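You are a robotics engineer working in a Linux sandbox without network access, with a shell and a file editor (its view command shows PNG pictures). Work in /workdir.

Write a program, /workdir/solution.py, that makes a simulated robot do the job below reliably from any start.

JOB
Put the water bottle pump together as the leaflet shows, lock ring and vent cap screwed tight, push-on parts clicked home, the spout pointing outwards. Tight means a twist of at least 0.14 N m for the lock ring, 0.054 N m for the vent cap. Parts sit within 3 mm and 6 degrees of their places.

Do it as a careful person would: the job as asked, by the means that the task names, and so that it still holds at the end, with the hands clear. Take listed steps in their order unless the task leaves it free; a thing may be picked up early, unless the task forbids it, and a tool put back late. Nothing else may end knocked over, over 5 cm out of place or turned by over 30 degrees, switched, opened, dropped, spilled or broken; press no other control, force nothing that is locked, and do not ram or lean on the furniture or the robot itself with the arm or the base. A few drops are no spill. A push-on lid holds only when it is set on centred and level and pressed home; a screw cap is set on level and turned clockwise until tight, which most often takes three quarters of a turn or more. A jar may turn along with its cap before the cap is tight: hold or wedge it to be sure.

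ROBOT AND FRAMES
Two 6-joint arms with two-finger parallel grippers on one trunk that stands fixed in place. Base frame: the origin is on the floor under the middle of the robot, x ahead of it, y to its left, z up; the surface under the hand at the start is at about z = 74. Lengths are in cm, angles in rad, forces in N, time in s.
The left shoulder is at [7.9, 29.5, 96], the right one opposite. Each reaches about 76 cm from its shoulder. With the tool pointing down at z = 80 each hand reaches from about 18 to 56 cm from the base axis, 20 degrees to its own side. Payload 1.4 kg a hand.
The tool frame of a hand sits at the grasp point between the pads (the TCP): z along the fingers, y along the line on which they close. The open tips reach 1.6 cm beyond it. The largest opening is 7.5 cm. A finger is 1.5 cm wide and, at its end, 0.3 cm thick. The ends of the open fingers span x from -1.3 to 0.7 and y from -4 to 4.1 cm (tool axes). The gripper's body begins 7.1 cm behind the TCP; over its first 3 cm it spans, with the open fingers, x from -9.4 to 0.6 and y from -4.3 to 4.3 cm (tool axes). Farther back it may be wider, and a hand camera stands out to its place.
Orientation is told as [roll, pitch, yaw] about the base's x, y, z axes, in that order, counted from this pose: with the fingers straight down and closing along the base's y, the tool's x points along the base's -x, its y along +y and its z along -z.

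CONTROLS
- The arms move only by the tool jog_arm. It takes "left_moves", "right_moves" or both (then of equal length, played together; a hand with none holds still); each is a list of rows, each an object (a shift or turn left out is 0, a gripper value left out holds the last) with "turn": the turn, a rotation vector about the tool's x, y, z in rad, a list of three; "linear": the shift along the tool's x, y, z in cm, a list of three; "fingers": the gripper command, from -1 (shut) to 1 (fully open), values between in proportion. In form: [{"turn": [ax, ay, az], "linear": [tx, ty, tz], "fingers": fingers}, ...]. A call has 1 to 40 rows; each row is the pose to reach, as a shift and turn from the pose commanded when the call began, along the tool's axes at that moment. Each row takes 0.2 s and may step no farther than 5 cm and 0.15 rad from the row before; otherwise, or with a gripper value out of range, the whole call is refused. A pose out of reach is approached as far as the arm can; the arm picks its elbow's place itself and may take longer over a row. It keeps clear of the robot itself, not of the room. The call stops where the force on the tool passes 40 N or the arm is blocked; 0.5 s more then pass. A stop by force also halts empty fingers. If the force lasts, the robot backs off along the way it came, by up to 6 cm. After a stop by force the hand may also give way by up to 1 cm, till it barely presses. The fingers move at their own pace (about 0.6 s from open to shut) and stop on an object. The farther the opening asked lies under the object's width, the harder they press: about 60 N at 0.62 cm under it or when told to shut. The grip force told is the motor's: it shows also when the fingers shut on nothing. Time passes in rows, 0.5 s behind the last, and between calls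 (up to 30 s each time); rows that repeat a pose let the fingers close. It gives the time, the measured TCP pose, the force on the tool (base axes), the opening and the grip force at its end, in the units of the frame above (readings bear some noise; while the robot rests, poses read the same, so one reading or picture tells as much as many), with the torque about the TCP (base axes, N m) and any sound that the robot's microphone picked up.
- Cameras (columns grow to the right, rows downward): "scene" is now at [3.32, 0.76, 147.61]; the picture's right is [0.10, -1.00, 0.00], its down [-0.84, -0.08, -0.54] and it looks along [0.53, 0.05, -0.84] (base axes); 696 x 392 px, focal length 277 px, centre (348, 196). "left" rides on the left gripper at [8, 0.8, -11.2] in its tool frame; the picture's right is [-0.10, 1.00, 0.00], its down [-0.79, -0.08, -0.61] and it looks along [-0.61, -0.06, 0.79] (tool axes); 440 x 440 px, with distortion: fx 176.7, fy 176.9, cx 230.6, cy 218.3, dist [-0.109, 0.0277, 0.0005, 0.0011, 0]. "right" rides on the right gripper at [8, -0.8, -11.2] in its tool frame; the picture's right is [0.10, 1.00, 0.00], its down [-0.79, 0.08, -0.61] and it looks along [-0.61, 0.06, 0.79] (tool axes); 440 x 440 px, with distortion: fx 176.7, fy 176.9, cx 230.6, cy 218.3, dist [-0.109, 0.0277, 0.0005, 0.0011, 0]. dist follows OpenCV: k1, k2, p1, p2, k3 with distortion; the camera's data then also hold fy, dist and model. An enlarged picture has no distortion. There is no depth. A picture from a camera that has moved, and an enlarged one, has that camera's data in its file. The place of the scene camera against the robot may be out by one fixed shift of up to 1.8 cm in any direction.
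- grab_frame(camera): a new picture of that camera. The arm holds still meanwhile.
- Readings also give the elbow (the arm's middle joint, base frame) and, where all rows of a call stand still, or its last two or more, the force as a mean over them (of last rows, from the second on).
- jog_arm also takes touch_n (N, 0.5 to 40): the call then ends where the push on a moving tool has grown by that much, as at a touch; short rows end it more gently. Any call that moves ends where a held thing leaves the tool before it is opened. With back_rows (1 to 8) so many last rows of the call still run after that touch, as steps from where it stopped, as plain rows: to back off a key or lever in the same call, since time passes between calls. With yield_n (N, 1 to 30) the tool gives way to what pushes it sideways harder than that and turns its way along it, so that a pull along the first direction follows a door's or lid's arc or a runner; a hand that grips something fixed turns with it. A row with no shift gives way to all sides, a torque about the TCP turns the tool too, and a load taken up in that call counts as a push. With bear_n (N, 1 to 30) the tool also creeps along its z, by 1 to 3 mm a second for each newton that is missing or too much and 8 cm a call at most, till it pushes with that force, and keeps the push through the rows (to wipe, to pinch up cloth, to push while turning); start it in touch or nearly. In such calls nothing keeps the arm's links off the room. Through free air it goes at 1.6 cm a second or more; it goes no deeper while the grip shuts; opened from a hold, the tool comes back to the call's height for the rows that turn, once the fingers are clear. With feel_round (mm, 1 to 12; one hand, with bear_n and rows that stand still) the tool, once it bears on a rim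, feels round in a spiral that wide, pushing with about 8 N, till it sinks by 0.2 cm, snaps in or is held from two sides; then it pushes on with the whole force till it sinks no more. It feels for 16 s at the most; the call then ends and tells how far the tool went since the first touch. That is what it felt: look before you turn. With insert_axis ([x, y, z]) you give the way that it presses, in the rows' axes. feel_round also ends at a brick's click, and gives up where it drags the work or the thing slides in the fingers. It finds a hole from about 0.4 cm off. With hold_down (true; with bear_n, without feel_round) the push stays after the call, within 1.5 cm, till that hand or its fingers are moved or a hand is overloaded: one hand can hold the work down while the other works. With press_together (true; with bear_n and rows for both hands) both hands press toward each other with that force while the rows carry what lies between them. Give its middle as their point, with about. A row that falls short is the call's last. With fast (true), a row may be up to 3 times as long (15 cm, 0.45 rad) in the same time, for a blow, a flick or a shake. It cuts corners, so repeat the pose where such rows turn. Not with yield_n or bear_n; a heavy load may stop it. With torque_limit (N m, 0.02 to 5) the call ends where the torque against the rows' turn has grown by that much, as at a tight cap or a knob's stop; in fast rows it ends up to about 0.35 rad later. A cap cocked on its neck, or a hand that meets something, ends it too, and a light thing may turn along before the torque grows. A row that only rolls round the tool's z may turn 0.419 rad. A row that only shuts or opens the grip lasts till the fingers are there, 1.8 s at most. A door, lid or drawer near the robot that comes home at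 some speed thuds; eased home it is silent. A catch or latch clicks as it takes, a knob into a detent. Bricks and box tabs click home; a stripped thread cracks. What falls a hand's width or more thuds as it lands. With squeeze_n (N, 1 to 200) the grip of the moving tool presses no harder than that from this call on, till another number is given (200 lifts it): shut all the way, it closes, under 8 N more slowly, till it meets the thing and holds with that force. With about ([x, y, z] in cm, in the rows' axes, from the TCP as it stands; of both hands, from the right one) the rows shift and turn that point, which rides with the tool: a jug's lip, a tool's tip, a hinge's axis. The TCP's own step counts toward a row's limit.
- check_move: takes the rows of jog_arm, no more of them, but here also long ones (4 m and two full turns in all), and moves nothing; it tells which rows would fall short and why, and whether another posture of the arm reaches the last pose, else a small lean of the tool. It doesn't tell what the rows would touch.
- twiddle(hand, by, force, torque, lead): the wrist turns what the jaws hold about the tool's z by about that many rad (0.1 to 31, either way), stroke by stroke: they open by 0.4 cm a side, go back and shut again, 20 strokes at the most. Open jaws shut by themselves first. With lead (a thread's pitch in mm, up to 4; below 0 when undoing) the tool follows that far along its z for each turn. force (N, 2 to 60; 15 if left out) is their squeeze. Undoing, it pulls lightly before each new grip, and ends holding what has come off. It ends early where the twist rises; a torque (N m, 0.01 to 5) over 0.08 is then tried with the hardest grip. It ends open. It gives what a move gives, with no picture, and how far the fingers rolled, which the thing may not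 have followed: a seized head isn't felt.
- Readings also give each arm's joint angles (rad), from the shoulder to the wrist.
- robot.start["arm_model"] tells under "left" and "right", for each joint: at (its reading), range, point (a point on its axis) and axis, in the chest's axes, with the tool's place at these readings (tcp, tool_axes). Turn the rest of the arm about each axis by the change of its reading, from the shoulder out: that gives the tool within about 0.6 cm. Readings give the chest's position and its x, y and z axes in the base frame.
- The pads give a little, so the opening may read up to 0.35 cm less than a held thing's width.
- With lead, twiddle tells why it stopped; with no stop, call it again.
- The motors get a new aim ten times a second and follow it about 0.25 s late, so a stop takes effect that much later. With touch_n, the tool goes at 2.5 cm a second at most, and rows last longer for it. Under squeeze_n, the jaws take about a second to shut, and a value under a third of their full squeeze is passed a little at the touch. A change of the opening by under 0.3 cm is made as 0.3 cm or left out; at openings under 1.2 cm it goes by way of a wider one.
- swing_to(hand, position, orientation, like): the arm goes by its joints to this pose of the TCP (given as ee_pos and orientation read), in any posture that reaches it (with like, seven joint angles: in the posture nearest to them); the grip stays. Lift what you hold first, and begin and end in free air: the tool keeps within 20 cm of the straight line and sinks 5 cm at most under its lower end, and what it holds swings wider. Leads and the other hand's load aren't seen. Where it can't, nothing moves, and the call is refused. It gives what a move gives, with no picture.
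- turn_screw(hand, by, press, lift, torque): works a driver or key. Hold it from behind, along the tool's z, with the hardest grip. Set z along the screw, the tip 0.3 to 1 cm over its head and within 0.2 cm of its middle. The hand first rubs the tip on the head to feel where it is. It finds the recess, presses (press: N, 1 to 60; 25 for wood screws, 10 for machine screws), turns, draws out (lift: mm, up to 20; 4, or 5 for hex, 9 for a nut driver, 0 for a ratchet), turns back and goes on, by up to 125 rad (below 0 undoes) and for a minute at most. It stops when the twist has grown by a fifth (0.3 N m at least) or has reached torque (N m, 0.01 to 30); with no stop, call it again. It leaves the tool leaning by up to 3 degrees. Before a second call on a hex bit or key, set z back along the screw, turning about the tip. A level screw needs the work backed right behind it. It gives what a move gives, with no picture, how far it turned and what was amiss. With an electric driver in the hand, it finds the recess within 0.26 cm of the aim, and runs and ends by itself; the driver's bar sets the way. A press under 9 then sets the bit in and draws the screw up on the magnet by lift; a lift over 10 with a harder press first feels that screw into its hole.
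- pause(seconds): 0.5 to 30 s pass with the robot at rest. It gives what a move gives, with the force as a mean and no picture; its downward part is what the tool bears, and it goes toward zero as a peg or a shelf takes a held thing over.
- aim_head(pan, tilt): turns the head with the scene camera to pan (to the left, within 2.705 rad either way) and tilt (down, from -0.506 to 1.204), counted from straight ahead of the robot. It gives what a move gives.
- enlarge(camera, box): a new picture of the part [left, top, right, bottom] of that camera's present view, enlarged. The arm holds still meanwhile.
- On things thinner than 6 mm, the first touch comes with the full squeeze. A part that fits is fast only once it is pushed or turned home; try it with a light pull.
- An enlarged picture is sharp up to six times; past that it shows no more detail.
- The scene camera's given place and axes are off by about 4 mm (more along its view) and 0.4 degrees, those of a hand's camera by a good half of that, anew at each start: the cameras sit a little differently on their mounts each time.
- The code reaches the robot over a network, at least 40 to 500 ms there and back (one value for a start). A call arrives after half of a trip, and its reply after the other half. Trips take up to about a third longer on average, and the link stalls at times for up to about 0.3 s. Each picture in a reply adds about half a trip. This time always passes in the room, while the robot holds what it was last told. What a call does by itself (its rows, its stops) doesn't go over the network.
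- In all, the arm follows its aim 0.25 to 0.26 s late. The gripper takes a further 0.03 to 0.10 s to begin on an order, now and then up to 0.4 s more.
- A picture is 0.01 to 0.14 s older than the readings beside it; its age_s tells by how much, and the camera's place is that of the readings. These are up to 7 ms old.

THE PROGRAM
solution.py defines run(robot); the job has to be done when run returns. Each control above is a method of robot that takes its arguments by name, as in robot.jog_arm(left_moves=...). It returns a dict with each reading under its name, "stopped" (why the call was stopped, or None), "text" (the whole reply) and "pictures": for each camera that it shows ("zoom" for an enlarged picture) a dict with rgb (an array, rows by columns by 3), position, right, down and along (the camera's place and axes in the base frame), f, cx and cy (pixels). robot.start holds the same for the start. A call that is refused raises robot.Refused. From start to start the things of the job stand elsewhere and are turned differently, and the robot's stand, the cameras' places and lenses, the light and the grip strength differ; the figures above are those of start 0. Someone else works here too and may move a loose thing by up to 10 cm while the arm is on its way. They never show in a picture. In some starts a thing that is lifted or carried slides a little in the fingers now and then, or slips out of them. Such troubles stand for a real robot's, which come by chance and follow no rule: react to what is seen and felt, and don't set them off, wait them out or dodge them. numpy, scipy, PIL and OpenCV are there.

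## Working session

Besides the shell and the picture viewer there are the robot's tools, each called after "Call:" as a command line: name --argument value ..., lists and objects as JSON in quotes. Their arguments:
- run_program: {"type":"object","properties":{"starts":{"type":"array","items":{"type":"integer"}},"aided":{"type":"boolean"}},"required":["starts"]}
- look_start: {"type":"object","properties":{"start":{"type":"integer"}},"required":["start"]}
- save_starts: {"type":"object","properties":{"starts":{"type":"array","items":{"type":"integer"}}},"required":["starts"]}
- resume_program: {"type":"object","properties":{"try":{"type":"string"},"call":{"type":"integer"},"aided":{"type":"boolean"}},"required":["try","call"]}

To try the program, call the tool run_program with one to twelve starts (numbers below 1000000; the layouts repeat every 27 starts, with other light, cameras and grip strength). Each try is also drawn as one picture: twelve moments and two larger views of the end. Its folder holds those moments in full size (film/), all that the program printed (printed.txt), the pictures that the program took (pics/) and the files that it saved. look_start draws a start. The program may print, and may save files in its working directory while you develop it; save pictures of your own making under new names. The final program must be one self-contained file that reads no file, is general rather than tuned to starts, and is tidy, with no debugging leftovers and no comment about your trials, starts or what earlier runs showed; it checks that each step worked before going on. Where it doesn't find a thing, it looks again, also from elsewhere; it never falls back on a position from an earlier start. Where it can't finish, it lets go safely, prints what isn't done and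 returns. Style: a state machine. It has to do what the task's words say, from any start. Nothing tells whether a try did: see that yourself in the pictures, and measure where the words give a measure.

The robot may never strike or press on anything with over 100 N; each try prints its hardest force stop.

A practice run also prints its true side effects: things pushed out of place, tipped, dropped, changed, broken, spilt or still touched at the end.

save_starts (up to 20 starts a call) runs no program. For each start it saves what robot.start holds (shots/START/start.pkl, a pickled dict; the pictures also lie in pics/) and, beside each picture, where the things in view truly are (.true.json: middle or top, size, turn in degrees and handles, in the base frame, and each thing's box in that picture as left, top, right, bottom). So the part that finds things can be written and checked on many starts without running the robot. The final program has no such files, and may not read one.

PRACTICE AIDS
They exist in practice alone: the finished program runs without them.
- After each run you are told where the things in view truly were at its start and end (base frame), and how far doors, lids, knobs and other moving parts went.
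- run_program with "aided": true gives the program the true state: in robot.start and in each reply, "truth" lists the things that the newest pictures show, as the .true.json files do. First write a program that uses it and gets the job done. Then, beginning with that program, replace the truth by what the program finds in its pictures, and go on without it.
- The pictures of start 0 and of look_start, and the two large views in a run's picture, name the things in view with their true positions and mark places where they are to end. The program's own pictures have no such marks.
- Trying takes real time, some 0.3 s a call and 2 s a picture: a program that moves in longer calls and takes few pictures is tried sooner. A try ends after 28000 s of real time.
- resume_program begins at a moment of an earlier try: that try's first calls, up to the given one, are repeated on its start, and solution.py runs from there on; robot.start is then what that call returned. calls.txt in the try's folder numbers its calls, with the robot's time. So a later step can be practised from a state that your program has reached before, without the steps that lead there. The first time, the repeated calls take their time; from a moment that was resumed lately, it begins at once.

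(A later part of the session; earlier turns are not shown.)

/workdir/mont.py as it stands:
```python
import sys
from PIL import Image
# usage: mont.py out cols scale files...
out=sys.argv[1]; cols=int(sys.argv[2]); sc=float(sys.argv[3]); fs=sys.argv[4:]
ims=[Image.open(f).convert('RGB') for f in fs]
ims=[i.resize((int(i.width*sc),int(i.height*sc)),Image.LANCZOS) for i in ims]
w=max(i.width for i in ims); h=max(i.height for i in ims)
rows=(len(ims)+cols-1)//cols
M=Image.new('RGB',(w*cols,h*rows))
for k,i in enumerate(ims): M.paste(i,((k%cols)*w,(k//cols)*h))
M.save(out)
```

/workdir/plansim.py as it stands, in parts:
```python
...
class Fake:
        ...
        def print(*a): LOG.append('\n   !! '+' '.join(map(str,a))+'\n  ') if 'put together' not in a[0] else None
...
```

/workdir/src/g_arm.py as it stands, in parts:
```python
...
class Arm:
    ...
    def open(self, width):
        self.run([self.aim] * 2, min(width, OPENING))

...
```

```bash
cd /workdir && cat exp/dev.py cl.sh ovs.sh mk.sh sub.py ps.sh; cat src/e_chain.py
```

```text
import pickle,time,traceback,os,builtins
np.set_printoptions(precision=2,suppress=True,linewidth=200)
LIMIT=1800
KEEP=False
TROUBLES=4
class Dev:
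    def __init__(s): s.f=open('log.txt','w'); s.n=0; s.k=0; s.t=0; s.truth={}; s.rec=[]; s.t0=time.time(); s.made=0; s.job=None
D=None
def log(*a): D.f.write('[%d %.0f] '%(D.n,D.t)+' '.join(str(x) for x in a)+'\n'); D.f.flush()
class TooLong(BaseException): pass
_call=Link.call
def call(self,name,**k):
    D.made+=1
    if D.made>LIMIT: raise TooLong()
    r=_call(self,name,**k); D.n+=1; D.t=r.get('time_s',D.t)
    for t in r.get('truth') or []: D.truth[t['name']]=t
    if 'left_ee_pos' in r:
        D.rec.append((D.n,name,{a:b for a,b in k.items() if not a.endswith('moves')},{a:b for a,b in r.items() if a not in('pictures','truth')},[(a.aim.copy(),a.q.copy(),a.pose) for a in self.arms]))
        extra=[l for l in r['text'].split('\n') if l.strip() and not l.startswith(('time_s','left_','right_','left joints','right joints','chest','head pan','truth','stops so far'))]
        if r['stopped'] or extra: log('   REPLY',name,r['stopped'],' | '.join(extra)[:300])
    return r
Link.call=call
def overlay(view,things,screens,label,size=260):
    im=(255*(view.rgb[:,:,::-1]/255.)**.75).astype(np.uint8); L=Outline(view,things,screens)
    u=np.vstack([view.project(things[0][1][:3,3])[None],L.pixels]); c=(u.min(0)+u.max(0))/2; w=max((u.max(0)-u.min(0)).max()/2*1.15+10,50)
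    s=size/(2*w)*(1 if view.camera.side=='scene' else -1); M=np.array([[s,0,size/2-s*c[0]],[0,s,size/2-s*c[1]]])
    im=cv2.warpAffine(im,M,(size,size),flags=cv2.INTER_CUBIC if abs(s)>1 else cv2.INTER_AREA)
    for p in L.pixels@M[:,:2].T+M[:,2]: cv2.circle(im,tuple((p*16).round().astype(int).tolist()),6,(0,255,0),-1,cv2.LINE_AA,4)
    cv2.putText(im,label,(3,12),0,.42,(0,255,255),1,cv2.LINE_AA); os.makedirs('ov',exist_ok=True); cv2.imwrite('ov/%03d.jpg'%D.k,im)
_fit=Sight.fit
def fit_(self,view,part,reach=0.):
    f=_fit(self,view,part,reach); D.k+=1; d=gap(f.T,part.pose); D.fit=f
    log('  fit#%d'%D.k,view.camera.side[0],part.kind.name,'%.2f'%f.score,f.count,d[:3],np.degrees(d[3:]).round(1))
    overlay(view,[(s,f.T@a) for s,a in part.shapes()],self.screens(view.camera,part),'%d %s %s %.2f'%(D.k,view.camera.side[0],part.kind.name,f.score))
    if KEEP or f.score<.55:
        v={k:x for k,x in view.__dict__.items() if k not in('camera','planes','directed')}
        pickle.dump((v,view.camera.side,part.kind.name,part.pose,f.T,[(k.name,a) for k,a in part.members()],[(a.pose,a.width) for a in self.link.arms]),open('ov/%03d.pkl'%D.k,'wb'))
    return f
Sight.fit=fit_
def show(x): return x.kind.name if isinstance(x,Part) else x.side if isinstance(x,(Arm,Head)) else '%s %.2f'%(x.arm.side,x.slant) if isinstance(x,Grasp) else x.name if isinstance(x,Kind) else '%.2f'%x if isinstance(x,float) else str(x) if isinstance(x,(bool,np.bool_)) else ' '.join(map(show,x)) if isinstance(x,(list,tuple)) and len(x)<4 else ''
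def traced(cls,*names,after=False):
    for name in names:
        def wrap_(fn,name):
            def g(self,*a,**k):
                if not after: log(' '+name,*map(show,a))
                r=fn(self,*a,**k)
                if after: log(' '+name,*map(show,a),'->',show(r))
                return r
            g.__name__=name
            return g
        setattr(cls,name,wrap_(getattr(cls,name),name))
traced(Job,'take','put_down','move','hold','let_go','land','hook','hand_over','push','leave','press','seek','put_away','point_outwards','centre')
traced(Job,'station','inspect','calibrate',after=True)
traced(Sight,'search','calibrate_lens',after=True)
_stroke=Job.stroke
def stroke_(self,*a,**k):
    r=_stroke(self,*a,**k); log(' stroke %.2f@%.1f'%(r,self.turned)); return r
Job.stroke=stroke_
_tinted=Sight.tinted
def tinted_(self,*a):
    r=_tinted(self,*a)
    if not r: log('  NOT TINTED')
    return r
Sight.tinted=tinted_
def miss_of(arm,T,point):
    return np.r_[apply(arm.pose@inv(T),point)-point,np.degrees(gap(arm.pose,T)[3:])]
_hover=Arm.hover
def hover_(self,T,point,*a,**k):
    n=D.n; r=_hover(self,T,point,*a,**k); q,m=self.nearest(T,point,np.arange(6)==1,np.ones(6))
    log('  hover',self.side[0],D.n-n,'calls; miss',m[:3],np.degrees(m[3:]).round(1),'up %.0f'%(1000*(q[1]-self.q[1])),'lag',((self.aim-self.q)*1000).round().astype(int)); return r
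Arm.hover=hover_
_desc=Arm.descend
def desc_(self,T,point,*a,**k):
    r=_desc(self,T,point,*a,**k); log('  descend',miss_of(self,T,point),'F',self.wrench.round()); return r
Arm.descend=desc_
def checkpoint(job,name):
    r,tr=job.link.robot,job.troubles; job.link.robot=job.troubles=None
    class P(pickle.Pickler):
        def persistent_id(s,o): return o.name if isinstance(o,Kind) else ('cls',o.__name__) if isinstance(o,type) and globals().get(o.__name__) is o else None
    os.makedirs('cp',exist_ok=True); tb=job.sight.table
    if tb is not None: cells=tb.cells; tb.cells=cells.astype(np.float32); tb.wall_distance=tb.wall_distance.astype(np.float32)
    with open('cp/%s.pkl'%name,'wb') as f: P(f).dump((job,D.n))
    if tb is not None: tb.cells=cells
    job.link.robot,job.troubles=r,tr
def restore(robot,path):
    kinds={k.name:k for k in (BODY,DISH,*STEPS)}
    class U(pickle.Unpickler):
        def persistent_load(s,i): return kinds[i] if isinstance(i,str) else globals()[i[1]]
    job,D.n=U(open(path,'rb')).load(); job.link.robot=robot; job.troubles=(Setback,getattr(robot,'Refused',Setback),ValueError); return job
def state_(name):
    fn=getattr(Job,name)
    def g(self):
        if name in('survey','fetch','fit','check','tighten','mend','recover'): checkpoint(self,'%d_%s'%(D.n,name))
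        log('STATE',name,self.todo[0].name if self.todo else '','real %.0f'%(time.time()-D.t0))
        try: r=fn(self)
        except Exception as e:
            log('TROUBLE',repr(e),' < '.join(f.name for f in traceback.extract_tb(e.__traceback__)[::-1] if f.name!='g')[:150])
            if not isinstance(e,Setback): log(traceback.format_exc())
            D.troubles=getattr(D,'troubles',[])+[self.todo[0].name if self.todo else '']
            if D.troubles.count(D.troubles[-1])>TROUBLES: raise TooLong()
            raise
        if name=='check' and self.part.known: log(' off seat %.2f %.2f %.3f'%self.off_seat(self.part),'clicked',self.link.clicked)
        if name=='wake': log(' parts',[(p.kind.name.split()[-1],p.middle[:2].round().astype(int).tolist() if p.known else None) for p in self.parts.values()])
        return r
    g.__name__=name; setattr(Job,name,g)
for _n in 'wake survey fetch fit check tighten mend advance recover finish give_up'.split(): state_(_n)
def dev_run(robot,fn):
    global D
    D=Dev()
    for t in robot.start.get('truth') or []: D.truth[t['name']]=t
    try: fn(robot)
    except BaseException: log(traceback.format_exc()); print('EXC',traceback.format_exc()[-300:])
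    pickle.dump(D.rec,open('rec.pkl','wb')); log('real %.0f s'%(time.time()-D.t0))
_run=run
def main(robot): _run(robot)
def run(robot): dev_run(robot,main)
#!/bin/bash
# usage: cl.sh RUN [from] [to] : compact log
grep -v "None stops so far: [0-9]*\(, the hardest at [0-9]* N\)\?$" runs/$1/log.txt | awk -v a=${2:-0} -v b=${3:-99999} '{n=substr($1,2)+0} /Traceback/{exit} n>=a&&n<=b' | grep -vE "${DROP:-  fit#|let_go|  hover|STATE (survey|fetch)|station|  descend}" | sed -E 's/^\[([0-9]+) [0-9]+\] +/\1 /; s/ real [0-9]+//; s/the readings are from after the stop//; s/the commanded pose is now the measured one//' | cut -c1-${W:-150} | awk '/ stroke /{printf "%s ",$NF; s=1; next}{if(s)print ""; s=0; print}'
#!/bin/bash
# usage: ovs.sh RUN from to [cols] [scale] [regex]: overlays of calls from..to
f=$(awk -v a=$2 -v b=$3 '{n=substr($1,2)+0} n>=a&&n<=b' runs/$1/log.txt | grep -E "fit#.*${6:-}" | grep -o 'fit#[0-9]*' | cut -c5- | while read i; do printf "runs/$1/ov/%03d.jpg " $i; done)
python mont.py tmp/m.png ${4:-5} ${5:-0.8} $f
#!/bin/bash
# usage: mk.sh experiment.py  -> solution.py = src + experiment
cat src/*.py "$@" > solution.py; python -m py_compile solution.py
def sub(f,a,b,n=1):
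    f='/workdir/'+f if not f.startswith('/') else f
    s=open(f).read(); assert s.count(a)>=1,(f,a); assert n==0 or s.count(a)==1,('many',f,a); open(f,'w').write(s.replace(a,b))
#!/bin/bash
# usage: ps.sh seed
export OMP_NUM_THREADS=1 OPENBLAS_NUM_THREADS=1
timeout 560 python plansim.py $1 0 1 2 3 4 5 6 7 8 9 > tmp/ps_a$1.txt 2>&1 &
timeout 560 python plansim.py $1 10 11 12 13 14 15 16 17 18 19 > tmp/ps_b$1.txt 2>&1; wait
cat tmp/ps_a$1.txt tmp/ps_b$1.txt | grep -v '^ *$' | uniq | cut -c1-520


# ---------------------------------------------------------------- kinematics

REAL_JOINTS = [0, 1, 3, 4, 5, 6]


class Chain:
    """An arm as the robot describes it: a turret, three parallel joints, a wrist and a roll."""

    def __init__(self, start, side):
        model = start["arm_model"][side]
        chest = pose(start["chest position"], np.array(start["chest axes"]).T)
        self.low, self.high = np.array(model["range"])[REAL_JOINTS].T
        self.points = apply(chest, np.array(model["point"])[REAL_JOINTS])
        self.axes = np.array([unit(chest[:3, :3] @ model["axis"][j]) for j in REAL_JOINTS])
        self.tool = chest @ pose(model["tcp"], Rotation.from_matrix(np.array(model["tool_axes"]).T).as_matrix())
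        self.tool, self.points, self.axes = self.unfold(-np.array(model["at"])[REAL_JOINTS])
        self.wrist = self.points[4] + self.axes[4] * ((self.points[5] - self.points[4]) @ self.axes[4])
        self.wrist_in_tool = apply(inv(self.tool), self.wrist)
        self.links = np.diff([complex(p[2], p[0]) for p in (*self.points[1:4], self.wrist)])

    def unfold(self, q):
        """The tool's pose, and a point on each joint's axis with its direction."""
        R, t, points, axes = np.eye(3), np.zeros(3), [], []
        for p, a, angle in zip(self.points, self.axes, q):
            points.append(R @ p + t)
            axes.append(R @ a)
            R = R @ rot(a * angle)
            t = points[-1] - R @ p
        return pose(t, R) @ self.tool, np.array(points), np.array(axes)

    def forward(self, q):
        return self.unfold(q)[0]

    def jacobian(self, q, point):
        """How the joints shift and turn a point that rides with the tool."""
        _, points, axes = self.unfold(q)
        return np.vstack([np.cross(axes, point - points).T, axes.T])

    def inverse(self, T):
        """The joint angles for a tool pose, elbow up and ranges unchecked; None beyond the arm's length."""
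        base, (upper, fore, last) = self.points[0], self.links
        w = apply(T, self.wrist_in_tool) - base
        turret = azimuth(w)
        R = rot(-turret * EZ) @ T[:3, :3]
        pitch = np.arctan2(R[0, 2], R[2, 2])
        bend = np.arccos(np.clip(R[:, 2] @ self.tool[:3, 2], -1, 1))
        roll = rotvec(rot(-bend * self.axes[4]) @ rot(-pitch * EY) @ R @ self.tool[:3, :3].T) @ self.axes[5]
        shoulder = self.points[1] - base
        d = complex(w[2] - shoulder[2], np.hypot(w[0], w[1]) - shoulder[0]) - last * np.exp(1j * pitch)
        c = (abs(d) ** 2 - abs(upper) ** 2 - abs(fore) ** 2) / (2 * abs(upper) * abs(fore))
        if abs(c) > 1:
            return None
        elbow = np.arccos(c) - np.angle(fore / upper)
        lift = np.angle(d / (upper + fore * np.exp(1j * elbow)))
        return np.array([turret * self.axes[0, 2], lift, elbow, wrap(pitch - lift - elbow), bend, roll])

    def bend(self, q):
        """How far the elbow is from being straight; a nearly straight arm can't be set finely."""
        return q[2] + np.angle(self.links[1] / self.links[0])

    def room(self, q):
        """How far the joints are from their ends."""
        return min((q - self.low).min(), (self.high - q).min(), self.bend(q) / 2)
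```

```bash
cd /workdir && DROP='  hover|let_go|  fit#.* s ' W=170 ./cl.sh 035_start1 770 1010
```

```text
772 descend [ 0.03  0.21  0.1  -0.34  0.1  -0.52] F [ -2.  -1.   4. -13.   6.   4.]
774 station riser pipe -> 
774 STATE survey riser pipe
780 STATE fetch riser pipe
780 station riser pipe -> right
780 take riser pipe left 0.20
782 fit#252 l riser pipe 0.54 277 [ 0.14 -0.06  0.22] [-0.9  0.3 -0.6]
787 fit#253 l riser pipe 0.62 409 [-0.16  0.05  0.16] [-0.9 -0.   2. ]
792 descend [-0.23 -0.03 -0.2  -0.07  0.04 -0.84] F [-6.  7.  5. -7. 18.  1.]
794 hand_over left
795 fit#254 l riser pipe 0.80 358 [-0.27  0.02  0.42] [-0.7  0.4 -1.5]
795 TROUBLE Setback("the riser pipe can't be handed over as it is held") hand_over < bring < fetch
795 STATE recover riser pipe
798 put_away left
798 put_down left 
800 fit#256 l riser pipe 0.82 342 [ 0.1  -0.13  0.01] [-0.3  0.1  0.2]
806 descend [-0.08 -0.28  0.34 -0.15 -0.86  0.02] F [ -4.   5.   5. -10.  12.  -5.]
807 REPLY jog_arm None left hand out of reach, approached as far as the arm can: row 1 (row 1: the arm can't take that pose from this posture; short by 0.0 cm and 0.052 r
809 STATE survey riser pipe
814 STATE fetch riser pipe
814 station riser pipe -> right
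814 move riser pipe  
814 take riser pipe left 0.00
816 fit#262 l riser pipe 0.75 278 [ 0.33 -0.07  0.  ] [-0.8  0.2 -0.3]
825 fit#263 l riser pipe 0.77 391 [-0.21 -0.14  0.08] [-0.5 -0.1  3.9]
835 descend [-0.15  0.14  0.16 -1.55 -1.62 -0.17] F [-1.  2.  2. -5.  7. -3.]
837 put_down left 
839 fit#264 l riser pipe 0.79 329 [ 0.01 -0.21  0.22] [ 0.  -0.4  0.7]
848 descend [ 1.47  0.59 -0.3   0.12 -4.4   0.31] F [-6.  1.  8. -5.  0. -2.]
850 STATE survey riser pipe
857 STATE fetch riser pipe
857 station riser pipe -> right
857 move riser pipe  
857 move riser pipe 
857 take riser pipe left 0.00
859 fit#270 l riser pipe 0.81 281 [ 0.03  0.01 -0.01] [-0.  -0.   0.4]
868 fit#271 l riser pipe 0.81 403 [-0.07  0.1  -0.07] [-0.  -0.1 -1.4]
876 descend [ 1.46  0.12 -0.22 -1.24 -3.89  0.29] F [-7.  2.  8.  6. -6. -2.]
878 put_down left 
880 fit#272 l riser pipe 0.72 327 [ 0.31 -0.12  0.25] [-0.2 -0.5 -2.8]
891 descend [-0.49  0.46  0.21 -0.99 -0.93 -0.1 ] F [-8.  9.  5. -8.  0. -4.]
893 STATE survey riser pipe
899 STATE fetch riser pipe
899 station riser pipe -> right
899 move riser pipe  
899 move riser pipe 
900 take riser pipe right 0.00
902 fit#278 r riser pipe 0.82 278 [ 0.06 -0.03 -0.04] [0.  0.2 0.4]
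906 fit#279 r riser pipe 0.77 402 [-0.08  0.12 -0.01] [0.  0.1 0.4]
908 descend [-0.01  0.09  0.03 -0.5   0.19 -0.57] F [-2. -4.  2.  1. 10.  9.]
910 put_down right 
912 fit#280 r riser pipe 0.79 328 [-0.1  -0.04  0.01] [-0.2  0.5  0.8]
916 descend [-0.21 -0.18  0.1  -0.32  0.31  1.35] F [-3. -2.  2.  7. 10.  1.]
918 STATE survey riser pipe
924 STATE fetch riser pipe
924 station riser pipe -> right
924 move riser pipe  
924 move riser pipe 
924 take riser pipe right 0.00
926 fit#286 r riser pipe 0.84 270 [ 0.03 -0.02 -0.02] [ 0.1 -0.2 -0.2]
929 fit#287 r riser pipe 0.88 384 [-0.05  0.04 -0.01] [ 0.1 -0.1  0. ]
931 descend [-0.11 -0.09 -0.13 -0.5   0.27  0.35] F [-5. -2.  2. 13.  1. -5.]
933 put_down right 
935 fit#288 r riser pipe 0.85 299 [ 0.18  0.23 -0.02] [ 0.3 -0.4  0. ]
938 descend [-0.24 -0.14  0.09 -0.35  0.28 -0.43] F [-2. -2.  2.  3.  8.  1.]
940 STATE survey riser pipe
946 STATE fetch riser pipe
946 station riser pipe -> right
946 move riser pipe  
946 move riser pipe 
946 take riser pipe right 0.20
948 fit#294 r riser pipe 0.79 261 [ 0.1  -0.09 -0.11] [ 0.1 -0.1 -0.7]
951 fit#295 r riser pipe 0.86 367 [-0.08  0.1  -0.06] [ 0.1 -0.2  0.1]
953 descend [-0.12 -0.03 -0.13 -0.77  0.48 -0.01] F [-4. -5.  2.  4. 11.  8.]
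955 put_down right 
957 fit#296 r riser pipe 0.70 315 [-0.2  -0.08 -0.05] [-0.5  0.9  0.1]
960 descend [ 0.12  0.2   0.1   0.03 -0.18 -0.22] F [-5. -3.  2.  9.  7.  8.]
962 STATE survey riser pipe
968 STATE fetch riser pipe
968 station riser pipe -> right
968 move riser pipe  
968 move riser pipe 
968 take riser pipe right 0.00
970 fit#302 r riser pipe 0.85 271 [-0.05 -0.02 -0.01] [ 0.1 -0.1 -0. ]
973 fit#303 r riser pipe 0.89 388 [-0.01 -0.02  0.04] [ 0.  -0.1 -0.1]
979 descend [-0.16  0.15 -0.23 -0.27  0.    0.35] F [-4. -2.  3.  6.  6. -3.]
981 put_down right 
983 fit#304 r riser pipe 0.87 298 [0.07 0.35 0.07] [ 0.1 -0.1 -0.1]
987 descend [-0.35 -0.24  0.01 -0.66  0.55 -0.21] F [-2. -3.  5. 14. 11. -8.]
989 STATE survey riser pipe
995 STATE fetch riser pipe
995 station riser pipe -> right
995 move riser pipe  
995 take riser pipe left 0.20
997 fit#310 l riser pipe 0.79 217 [0.13 0.03 0.08] [ 0.1 -0.1 -0.3]
1006 fit#311 l riser pipe 0.30 385 [ 0.01  0.08 -0.1 ] [-0.6  1.1 -2.3]
1006 TROUBLE Lost('the riser pipe is not where it was') reach < take < pick < move < bring_nearer < bring < fetch
1006 STATE recover riser pipe
1008 STATE survey riser pipe
```

```bash
cd /workdir && cat off.py; ls runs/035_start1/cp | sort -n | tr '\n' ' ' | cut -c1-1500; DROP='  hover|let_go|  fit#.* s |station|descend|STATE (survey|fetch)' W=170 ./cl.sh 035_start1 1006 1400
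```

```text
import glob,os
_src=''.join(open(f).read() for f in sorted(glob.glob('/workdir/src/*.py')))+open('/workdir/exp/dev.py').read()
exec(compile(_src,'all','exec'),globals())
os.makedirs('/workdir/tmp/o',exist_ok=True); os.chdir('/workdir/tmp/o'); D=Dev()
def parked(H):
    for a in H.arms: a.q=a.home.copy(); a.aim=a.q.copy(); a.width=7.5
41_survey.pkl 49_fetch.pkl 69_survey.pkl 77_fetch.pkl 87_fit.pkl 120_check.pkl 127_survey.pkl 133_fetch.pkl 142_fit.pkl 162_check.pkl 169_survey.pkl 175_fetch.pkl 186_fit.pkl 218_check.pkl 224_survey.pkl 230_fetch.pkl 247_survey.pkl 254_fetch.pkl 276_survey.pkl 284_fetch.pkl 293_fit.pkl 315_check.pkl 321_survey.pkl 327_fetch.pkl 347_survey.pkl 354_fetch.pkl 362_fit.pkl 392_check.pkl 397_tighten.pkl 530_check.pkl 539_survey.pkl 545_fetch.pkl 561_survey.pkl 568_fetch.pkl 576_fit.pkl 610_check.pkl 615_tighten.pkl 744_check.pkl 753_survey.pkl 759_fetch.pkl 774_survey.pkl 780_fetch.pkl 795_recover.pkl 809_survey.pkl 814_fetch.pkl 850_survey.pkl 857_fetch.pkl 893_survey.pkl 899_fetch.pkl 918_survey.pkl 924_fetch.pkl 940_survey.pkl 946_fetch.pkl 962_survey.pkl 968_fetch.pkl 989_survey.pkl 995_fetch.pkl 1006_recover.pkl 1008_survey.pkl 1013_fetch.pkl 1024_recover.pkl 1026_survey.pkl 1031_fetch.pkl 1042_recover.pkl 1044_survey.pkl 1049_fetch.pkl 1085_fit.pkl 1141_check.pkl 1150_survey.pkl 1156_fetch.pkl 1164_recover.pkl 1166_survey.pkl 1181_fetch.pkl 1191_recover.pkl 1193_survey.pkl 1224_fetch.pkl 1224_recover.pkl 1224_survey.pkl 1253_fetch.pkl 1276_recover.pkl 1278_survey.pkl 1282_fetch.pkl 
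1006 fit#311 l riser pipe 0.30 385 [ 0.01  0.08 -0.1 ] [-0.6  1.1 -2.3]
1006 TROUBLE Lost('the riser pipe is not where it was') reach < take < pick < move < bring_nearer < bring < fetch
1006 STATE recover riser pipe
1013 take riser pipe left 0.54
1015 fit#317 l riser pipe 0.70 187 [ 0.1  -0.02  0.1 ] [-0.1  0.4 -0.1]
1024 fit#318 l riser pipe 0.20 385 [ 0.08  0.09 -0.1 ] [-0.   0.2 -0.3]
1024 TROUBLE Lost('the riser pipe is not where it was') reach < take < pick < bring < fetch
1024 STATE recover riser pipe
1031 search riser pipe   -> True
1031 take riser pipe left 0.54
1033 fit#325 l riser pipe 0.66 202 [ 0.1  -0.05  0.08] [-0.3  0.2 -0.1]
1042 fit#326 l riser pipe 0.26 277 [ 0.47 -0.34 -0.12] [-0.   0.   0.4]
1042 TROUBLE Lost('the riser pipe is not where it was') reach < take < pick < bring < fetch
1042 STATE recover riser pipe
1049 search riser pipe   -> True
1049 take riser pipe left 0.54
1051 fit#333 l riser pipe 0.61 194 [0.03 0.01 0.12] [-0.4  0.3  0. ]
1060 fit#334 l riser pipe 0.77 249 [-0.31  0.05 -0.03] [ 0.2 -0.3 -2.6]
1070 hand_over left
1071 fit#335 l riser pipe 0.43 270 [-0.27  0.87 -0.16] [-0.8  1.4  1.9]
1073 fit#336 l riser pipe 0.34 346 [0.56 0.1  0.6 ] [-1.6  2.8  0.3]
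1074 take riser pipe right 0.00
1076 fit#338 r riser pipe 0.76 187 [ 0.51 -0.14 -0.14] [-3.3 -6.5  0. ]
1080 fit#339 r riser pipe 0.78 252 [0.2  0.14 0.12] [ 0.2 -0.9 -0. ]
1085 STATE fit riser pipe
1086 hold left riser pipe
1088 fit#340 l pump body 0.76 484 [ 0.14 -0.16  0.1 ] [-0.3 -0.   0.2]
1097 fit#341 l pump body 0.77 264 [ 0.02 -0.05  0.04] [-0.2  0.1  0.2]
1108 land right 
1109 fit#342 r pump body 0.69 469 [-0.14 -0.02 -0.  ] [-0.5  0.3  1.3]
1110 fit#343 r riser pipe 0.79 222 [-0.12 -0.03  0.06] [-0.7  0.6 -0. ]
1118 fit#344 r pump body 0.70 446 [ 0.07 -0.04 -0.01] [-0.4  0.1  0.3]
1119 fit#345 r riser pipe 0.69 224 [-0.06 -0.02  0.1 ] [-0.2  0.2 -0. ]
1129 fit#348 r pump body 0.70 442 [-0.02  0.04 -0.02] [-0.4  0.1  0.2]
1130 fit#349 r riser pipe 0.72 225 [-0.05 -0.01  0.06] [-0.2  0.1 -0. ]
1132 fit#350 r pump body 0.69 438 [ 0.04 -0.06 -0.03] [-0.4  0.1  0.1]
1133 fit#351 r riser pipe 0.72 222 [-0.04  0.04  0.05] [-0.2  0.2 -0. ]
1138 push right 
1139 REPLY jog_arm None heard: snap
1140 leave right
1141 STATE check riser pipe
1142 fit#352 r pump body 0.72 401 [ 0.03 -0.02  0.  ] [-0.3  0.1 -0.1]
1143 fit#353 r riser pipe 0.73 292 [-0.01  0.07  0.01] [ 0.5 -0.2  0. ]
1145 fit#354 r pump body 0.68 453 [-0.08  0.02  0.07] [-0.3  0.2 -0. ]
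1146 fit#355 r riser pipe 0.79 243 [-0.01  0.02 -0.03] [ 0.1  0.  -0. ]
1146 inspect right riser pipe -> True
1146 off seat 0.02 -0.03 0.004 clicked True
1146 STATE advance riser pipe
1156 take spout left 0.54
1158 fit#360 l spout 0.73 229 [ 0.19 -0.13 -0.07] [ 0.4 -0.1  0.2]
1164 fit#361 l spout 0.25 321 [ 0.86 -0.52  0.03] [ 0.4 -0.6 -1.5]
1164 TROUBLE Lost('the spout is not where it was') reach < take < pick < bring < fetch
1164 STATE recover spout
1173 search spout   -> False
1173 seek spout
1175 fit#366 r pump body 0.78 888 [ 0.    0.04 -0.14] [0.1 0.  0. ]
1176 fit#367 r spout 0.38 196 [-0.71 -0.24  0.4 ] [ 4.4 -2.  16.5]
1180 fit#368 l spout 0.75 188 [ 0.26  0.   -0.18] [ 0.3 -0.3  1.6]
1180 search spout   -> True
1181 take spout left 0.54
1183 fit#369 l spout 0.78 208 [ 0.16 -0.18 -0.01] [-0.1  0.   0. ]
1191 fit#370 l spout 0.22 357 [-0.08 -0.04 -0.04] [-0.4 -0.   1.9]
1191 TROUBLE Lost('the spout is not where it was') reach < take < pick < bring < fetch
1191 STATE recover spout
1200 search spout   -> False
1200 seek spout
1202 fit#375 r pump body 0.73 759 [ 0.02 -0.04 -0.09] [ 0.   0.3 -0.1]
1203 fit#376 r spout 0.26 179 [-0.19 -0.45 -2.52] [ -0.7   0.7 -32.8]
1207 search spout   -> False
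1209 search spout   -> False
1212 search spout   -> False
1214 search spout   -> False
1219 search spout    -> False
1223 fit#377 r spout 0.57 32 [-0.53  0.16  0.01] [  0.   -0.  -18.5]
1223 search spout    -> True
1224 move spout  
1224 move spout 
1224 TROUBLE Setback('no way to bring the spout') bring_nearer < bring < fetch
1224 STATE recover spout
1229 search spout   -> False
1229 seek spout
1231 fit#382 r pump body 0.75 753 [ 0.   -0.   -0.05] [ 0.   0.3 -0.1]
1232 fit#383 r spout 0.26 180 [-0.41 -0.48 -2.37] [ -0.3   0.4 -31.9]
1236 search spout   -> False
1238 search spout   -> False
1240 search spout   -> False
1244 search spout    -> False
1248 search spout   -> False
1252 fit#384 r spout 0.56 106 [ 0.05  0.07 -0.05] [-1.9  0.8 -0.1]
1252 search spout    -> True
1253 take spout left 0.90
1255 fit#385 l spout 0.72 261 [0.21 0.41 0.01] [ 0.6 -0.5 -1.2]
1264 fit#386 l spout 0.56 296 [-0.02  0.15  0.03] [ 0.3 -0.6 -0.4]
1276 TROUBLE Lost('the spout is not where it was') take < pick < bring < fetch
1276 STATE recover spout
1282 take spout left 0.45
1284 fit#391 l spout 0.73 258 [-0.03 -0.17 -0.  ] [ 0.1  0.4 -0.6]
1293 fit#392 l spout 0.71 293 [-0.02 -0.12  0.05] [ 0.4  0.1 -0.8]
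1304 hand_over left
1305 fit#393 l spout 0.68 222 [-0.82 -0.   -0.  ] [ 0.1 -0.3 -1.1]
1307 fit#394 l spout 0.71 223 [ 0.01 -0.07 -0.04] [-0.1 -0.2 -0.1]
1308 take spout right 0.00
1310 fit#396 r spout 0.76 199 [-0.13  0.17 -0.1 ] [1.  1.4 0.2]
1314 fit#397 r spout 0.77 249 [-0.08  0.21 -0.15] [0.8 0.8 0.3]
1320 REPLY jog_arm None left hand out of reach, approached as far as the arm can: row 4 (row 4: joint 4 at its end (1 is at the shoulder); short by 1.2 cm and 0.017 rad)
1320 TROUBLE Setback('the left arm stopped: short by 1.2 cm and 0.017 rad') run < follow < slide_to < hand_over < bring < fetch
```

```bash
cd /workdir && ./ovs.sh 035_start1 995 1330 6 0.75 ' [lr] (riser|spout)'
```

```text
(no output)
```

View /workdir/tmp/m.png

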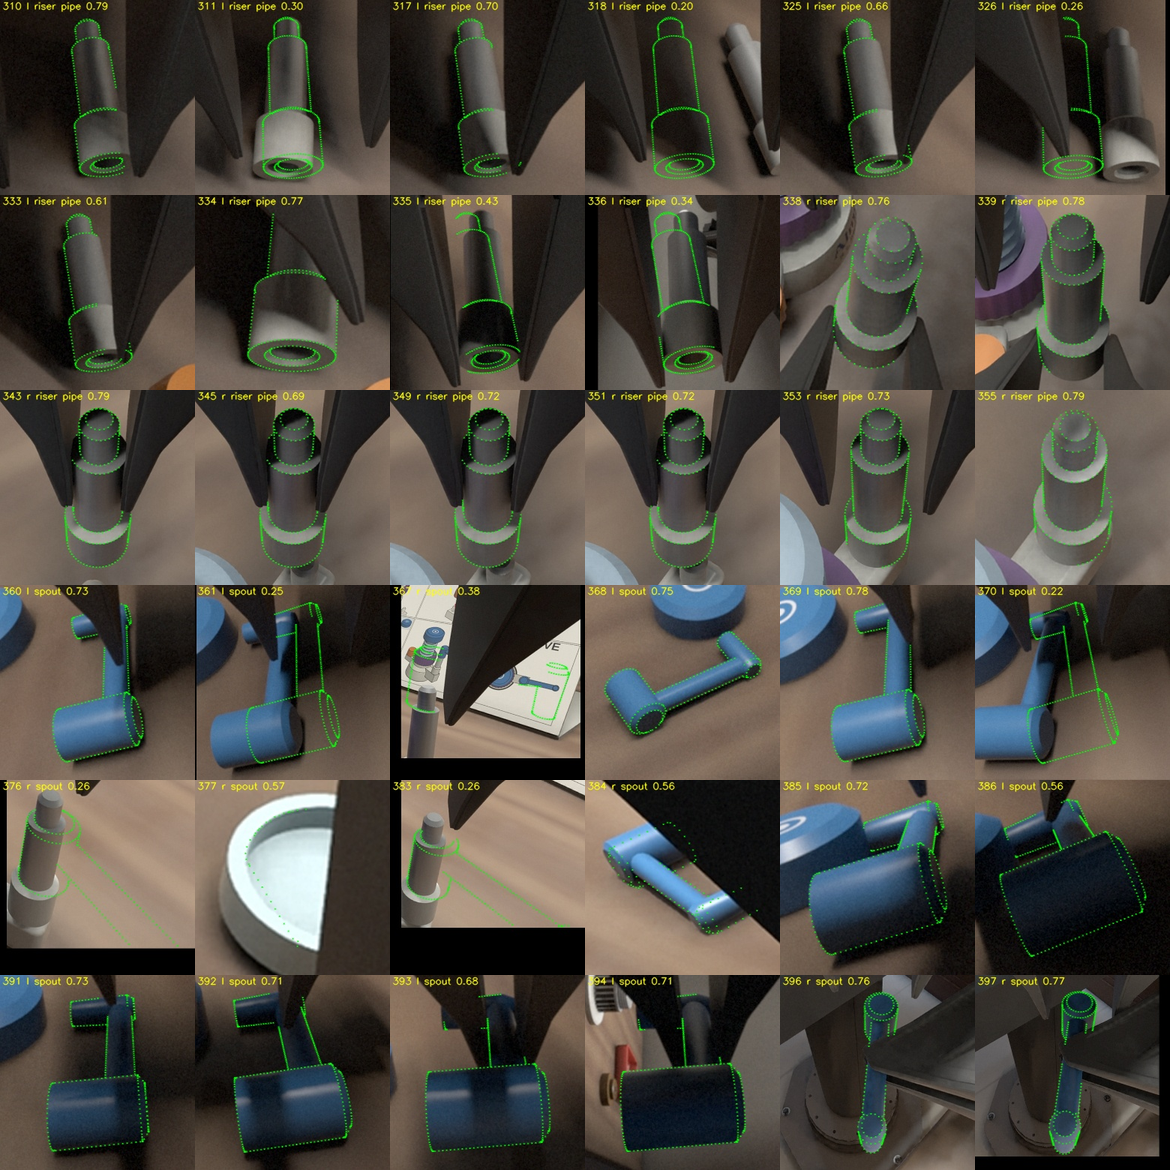

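```bash
cd /workdir && cat tmp/t7.py; python tmp/t7.py 035_start1 1013 1025 0; DROP='xxx' W=200 ./cl.sh 035_start1 1013 1024;  DROP='xxx' W=200 ./cl.sh 035_start1 1156 1164
```

```text
import pickle,numpy as np,sys
np.set_printoptions(precision=1,suppress=True,linewidth=200)
run,a,b,arm=sys.argv[1],int(sys.argv[2]),int(sys.argv[3]),int(sys.argv[4])
rec=pickle.load(open('/workdir/runs/%s/rec.pkl'%run,'rb')); q0=None
for n,name,k,r,arms in rec:
    if a<=n<=b:
        aim,q,T=arms[arm]
        if q0 is None: q0=q.round(2)
        print(n,'aim',(aim-q0)*1000,'q',(q-q0)*1000,'lag',((aim-q)*1000).round())
1014 aim [  16.6   61.1 -105.7   55.8    7.    38.2] q [ 3.7  2.  -1.8 -2.7 -3.2 -0.6] lag [  13.   59. -104.   59.   10.   39.]
1016 aim [  28.2  116.  -115.1   32.1   66.1   49.1] q [ 13.1  39.5 -17.2 -49.5   1.9  27.4] lag [ 15.  76. -98.  82.  64.  22.]
1017 aim [  25.4  115.5 -104.4  -13.2   57.1   41.6] q [  14.2   44.   -18.8 -103.4    5.6   28.6] lag [ 11.  72. -86.  90.  51.  13.]
1018 aim [  25.6  115.5 -104.3  -13.    57.1   37.7] q [ 12.9  53.9 -19.2 -96.7  21.9  24.9] lag [ 13.  62. -85.  84.  35.  13.]
1019 aim [  25.6  115.5 -104.3  -12.9   57.1   36.1] q [ 10.8  56.7 -24.3 -87.4  22.7  21. ] lag [ 15.  59. -80.  74.  34.  15.]
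1020 aim [  25.7  115.5 -104.3  -12.8   57.1   36.8] q [ 13.7  56.8 -31.7 -91.5  24.4  24.7] lag [ 12.  59. -73.  79.  33.  12.]
1021 aim [  25.7   84.5 -104.3  -12.8   57.1   36.8] q [ 13.2  36.3 -28.4 -91.   24.   23.5] lag [ 12.  48. -76.  78.  33.  13.]
1022 aim [  25.7   76.  -104.3  -12.8   57.1   36.8] q [ 13.8  26.7 -18.2 -97.4  24.8  23.9] lag [ 12.  49. -86.  85.  32.  13.]
1023 aim [  25.7   68.1 -104.3  -12.8   57.1   36.8] q [ 13.6  15.4 -18.3 -97.6  23.9  24.2] lag [ 12.  53. -86.  85.  33.  13.]
1025 aim [ -0.1 -56.5 -34.4 -32.1  55.6   2. ] q [  -2.8  -64.2   40.  -109.7   25.1    8.2] lag [  3.   8. -74.  78.  31.  -6.]
1013 fit#315 s pump body 0.80 636 [-0.01 -0.02 -0.01] [-0.3  0.3  0. ]
1013 fit#316 s riser pipe 0.68 149 [-0.23  0.37  0.  ] [ 0.  -0.  -6.4]
1013 STATE fetch riser pipe
1013 station riser pipe -> right
1013 take riser pipe left 0.54
1015 fit#317 l riser pipe 0.70 187 [ 0.1  -0.02  0.1 ] [-0.1  0.4 -0.1]
1023 hover l 7 calls; miss [ 0.27 -0.22 -0.17] [ 1.3  1.5 -0.1] up 32 lag [ 12  53 -86  85  33  13]
1024 fit#318 l riser pipe 0.20 385 [ 0.08  0.09 -0.1 ] [-0.   0.2 -0.3]
1024 TROUBLE Lost('the riser pipe is not where it was') reach < take < pick < bring < fetch
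1024 STATE recover riser pipe
1156 fit#359 s pump body 0.79 740 [ 0.02 -0.21  0.02] [-0.3  0.2 -0.3]
1156 STATE fetch spout
1156 station spout -> right
1156 take spout left 0.54
1158 fit#360 l spout 0.73 229 [ 0.19 -0.13 -0.07] [ 0.4 -0.1  0.2]
1163 hover l 4 calls; miss [ 0.07 -0.1  -0.06] [1.6 1.5 0.4] up 26 lag [ 15  44 -66  82  39  11]
1164 fit#361 l spout 0.25 321 [ 0.86 -0.52  0.03] [ 0.4 -0.6 -1.5]
1164 TROUBLE Lost('the spout is not where it was') reach < take < pick < bring < fetch
1164 STATE recover spout
```

```bash
cd /workdir && grep -h "  hover" runs/035_start*/log.txt | awk '{print $4,$5}' | sort | uniq -c; for k in 0 1 2 3 4 5 6 7; do echo -n "start $k: "; grep "  hover" runs/035_start$k/log.txt | awk '{printf "%s%s ", $4,$5}'; echo; done | cut -c1-700
```

```text
     29 l 0
     89 l 1
     55 l 2
     24 l 3
     11 l 4
      8 l 5
      6 l 6
     42 l 7
     54 r 0
     85 r 1
     45 r 2
     22 r 3
     20 r 4
      6 r 5
      9 r 6
     54 r 7
start 0: l0 l0 l1 l1 l1 l7 l1 l0 l1 l1 l5 l3 l0 l1 l5 l7 l6 l7 l5 l0 r2 r4 r1 l1 l1 l1 r2 r0 r7 r1 r0 r1 r0 r1 r3 r0 l1 l1 r2 r0 r1 r3 r7 r7 r7 r7 
start 1: l0 l3 l2 r1 r2 r7 r4 r4 r1 r0 l1 l1 l7 l1 l0 r2 r2 r7 r6 r0 r1 r1 r1 l1 l4 l2 r1 r0 r4 r3 r0 l1 l2 l1 r1 r0 r3 r6 r0 l2 l5 r2 r0 r1 r0 r2 r1 r0 l1 l5 r4 r0 r1 r1 r1 r0 r1 l3 l3 l2 l7 l7 l7 l7 l7 l7 r2 r1 r1 r1 r0 r1 r1 r1 r1 r1 r4 r1 l7 l7 l7 l7 l7 r2 r0 l7 l7 r6 r7 r1 r0 l4 l6 l7 l7 l7 l7 r2 r2 
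start 2: r3 r2 r1 l2 l2 l3 l4 l2 l0 l2 l3 
start 3: r3 r1 r2 l2 l1 l0 l1 r3 r1 r1 r7 r1 r0 r1 r1 r7 r7 r4 r7 r1 l1 l2 l2 r1 r0 r7 r4 r7 r2 r0 r1 r2 r1 r1 r1 r7 r6 r7 r0 r2 r0 r2 r1 r4 r7 r0 r7 r7 r7 r1 r0 l1 l1 r1 r3 r2 r7 l1 l1 r6 r7 r2 r1 r0 l2 l3 l1 l1 l1 r1 r1 
start 4: l1 l2 l2 l2 l1 l3 l2 l2 l0 l1 l1 l1 l2 l7 l7 l4 l3 l0 l3 l3 l7 l2 l0 l1 l0 l2 r3 r1 r4 r3 r0 l1 l3 l2 r3 r0 r7 r4 r0 l1 l0 r1 r1 r1 r7 l1 l1 r4 r0 r1 r0 r4 r7 r1 l1 l2 l1 l1 l3 r1 r1 l2 l2 r2 r0 r1 r5 r2 l2 l3 r7 r7 l1 l0 r7 r7 r7 r7 r7 r3 r2 r2 l7 l7 r7 r7 r7 r7 r7 
start 5: l3 l1 l1 r2 r1 r7 r1 r4 r0 r1 r1 r2 r2 r3 r2 r3 r0 r1 r7 r6 r1 r0 r1 r0 r1 r2 r2 r1 r1 r0 r3 r3 r0 l2 l0 l1 r1 r2 r5 r2 r0 l1 l0 l1 l1 r5 r7 r4 r7 r7 r7 r7 
start 6: l1 l3 l2 r1 r2 r7 r0 l1 l1 l7 l1 l0 l2 l3 l3 r1 r2 r5 r0 r3 r0 r3 r2 r1 r1 r2 r6 r7 r7 r5 r0 r2 r1 r1 r2 r3 r7 r2 r1 r0 r5 r7 r0 r7 r7 r4 r4 r0 r3 r6 r0 r1 r1 r0 r4 r1 r0 l1 l3 r1 r0 l1 l2 l1 r3 r2 l1 l3 r7 r4 r0 r1 r1 r1 r6 r1 l2 l0 l1 l1 l0 l2 l2 l7 l1 l1 l0 l1 l2 l6 l1 l1 l2 l2 l2 l0 l1 l2 l4 l1 l1 l1 l1 l1 l1 l3 l3 l2 l2 l1 l2 l4 l2 l4 l2 l1 l2 l1 l1 l7 l1 l1 l1 l1 l5 l7 l1 l2 l2 l2 l6 l2 l2 l1 l2 l2 l3 l0 l1 
start 7: l3 l7 l7 l7 l6 l0 l1 l1 l5 l7 l2 l0 l4 l2 l2 r2 r2 r4 r7 r2 r0 l1 l5 l1 r2 r7 r1 l1 l0 l7 l6 l0 r2 r3 r1 l1 l0 l2 l7 l7 l4 l0 r1 r0 l4 l4 l1 l7 l7 l7 l7 l7 
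```

```bash
cd /workdir && cat > tmp/t8.py <<'E'
import pickle,numpy as np,sys
np.set_printoptions(precision=3,suppress=True,linewidth=200)
run,a,b,arm=sys.argv[1],int(sys.argv[2]),int(sys.argv[3]),int(sys.argv[4])
rec=pickle.load(open('/workdir/runs/%s/rec.pkl'%run,'rb'))
for n,name,k,r,arms in rec:
    if a<=n<=b:
        aim,q,T=arms[arm]
        print(n,name[:5],'aim',aim,'lag',((aim-q)*1000).round().astype(int),'z %.1f'%T[2,3],'w %.2f'%r[('left','right')[arm]+'_width'],np.array(r[('left','right')[arm]+'_ft_force']).round(0),r['stopped'] or '')
E
python tmp/t8.py 035_start1 797 822 0; grep -h "out of reach" runs/035_start*/log.txt | cut -c1-260
```

```text
799 jog_a aim [ 0.86   1.179  0.718  1.308  1.663 -0.935] lag [ -7 -51   6 -26 -18 -17] z 78.4 w 1.80 [ 10. -12.  -2.] 
801 jog_a aim [ 0.858  1.266  0.79   1.216  1.721 -0.902] lag [-10  30  13 -20  17  12] z 76.6 w 1.80 [ 2. -3.  3.] 
802 jog_a aim [ 0.867  1.266  0.79   1.2    1.721 -0.902] lag [-1 19  3 -7 16  6] z 75.8 w 1.80 [0. 1. 1.] 
803 jog_a aim [ 0.866  1.254  0.79   1.188  1.721 -0.902] lag [-1 24 -3 -3 14  7] z 76.3 w 1.80 [-6.  9.  1.] 
804 jog_a aim [ 0.866  1.279  0.79   1.188  1.721 -0.902] lag [ 0 33 -2 -4 14  5] z 75.7 w 1.80 [-10.  10.   3.] 
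805 jog_a aim [ 0.866  1.289  0.79   1.188  1.721 -0.902] lag [-2 40  6 -7 13  6] z 75.7 w 1.80 [ 0. -1.  5.] 
806 jog_a aim [ 0.866  1.3    0.79   1.188  1.721 -0.902] lag [-2 53  0 -3 13  5] z 75.6 w 1.80 [-4.  5.  5.] 
807 jog_a aim [ 0.866  1.3    0.79   1.188  1.721 -0.902] lag [ 0 55  3  9 -1  9] z 75.8 w 3.60 [ 0. -1. -0.] 
808 jog_a aim [ 0.88   1.183  0.685  1.324  1.746 -0.888] lag [  11   73 -238  172   21   22] z 79.0 w 3.60 [-0.  0. -4.] 
809 jog_a aim [-0.357 -0.179  1.773  1.225  1.551  0.015] lag [ 83  -9 -74  98  59 100] z 100.9 w 3.60 [6. 2. 3.] 
815 jog_a aim [ 0.812  1.03   1.036  1.044  1.556 -0.995] lag [   8   91 -140   77   40  -12] z 79.6 w 3.60 [-9.  7.  1.] 
817 jog_a aim [ 0.815  1.069  1.066  1.014  1.554 -1.001] lag [   7   91 -137   89   30    0] z 77.2 w 3.60 [-8.  8.  1.] 
818 jog_a aim [ 0.815  1.062  1.105  0.949  1.545 -0.98 ] lag [  5  81 -97  91  26  12] z 77.0 w 3.60 [-2.  4.  2.] 
819 jog_a aim [ 0.807  1.082  1.091  0.962  1.553 -0.976] lag [   6   84 -101   91   28   18] z 76.5 w 3.60 [ 2. -2.  3.] 
820 jog_a aim [ 0.811  1.09   1.086  0.967  1.557 -0.971] lag [   9   92 -109   96   27   19] z 76.4 w 3.60 [-2.  1.  4.] 
821 jog_a aim [ 0.811  1.037  1.086  0.967  1.557 -0.971] lag [   9   94 -131   98   27   20] z 78.4 w 3.60 [-0.  1.  2.] 
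822 jog_a aim [ 0.814  1.094  1.084  0.969  1.558 -0.968] lag [  10   88 -132   99   28   17] z 75.6 w 3.60 [-8.  9.  3.] 
[807 1339]    REPLY jog_arm None left hand out of reach, approached as far as the arm can: row 1 (row 1: the arm can't take that pose from this posture; short by 0.0 cm and 0.052 rad)
[1320 2358]    REPLY jog_arm None left hand out of reach, approached as far as the arm can: row 4 (row 4: joint 4 at its end (1 is at the shoulder); short by 1.2 cm and 0.017 rad)
[846 1433]    REPLY jog_arm None right hand out of reach, approached as far as the arm can: row 1 (row 1: the arm can't take that pose from this posture; short by 0.0 cm and 0.052 rad)
[1045 1801]    REPLY jog_arm None right hand out of reach, approached as far as the arm can: row 1 (row 1: the arm can't take that pose from this posture; short by 0.0 cm and 0.052 rad) | stops so far: 2, the hardest at 40 N
```

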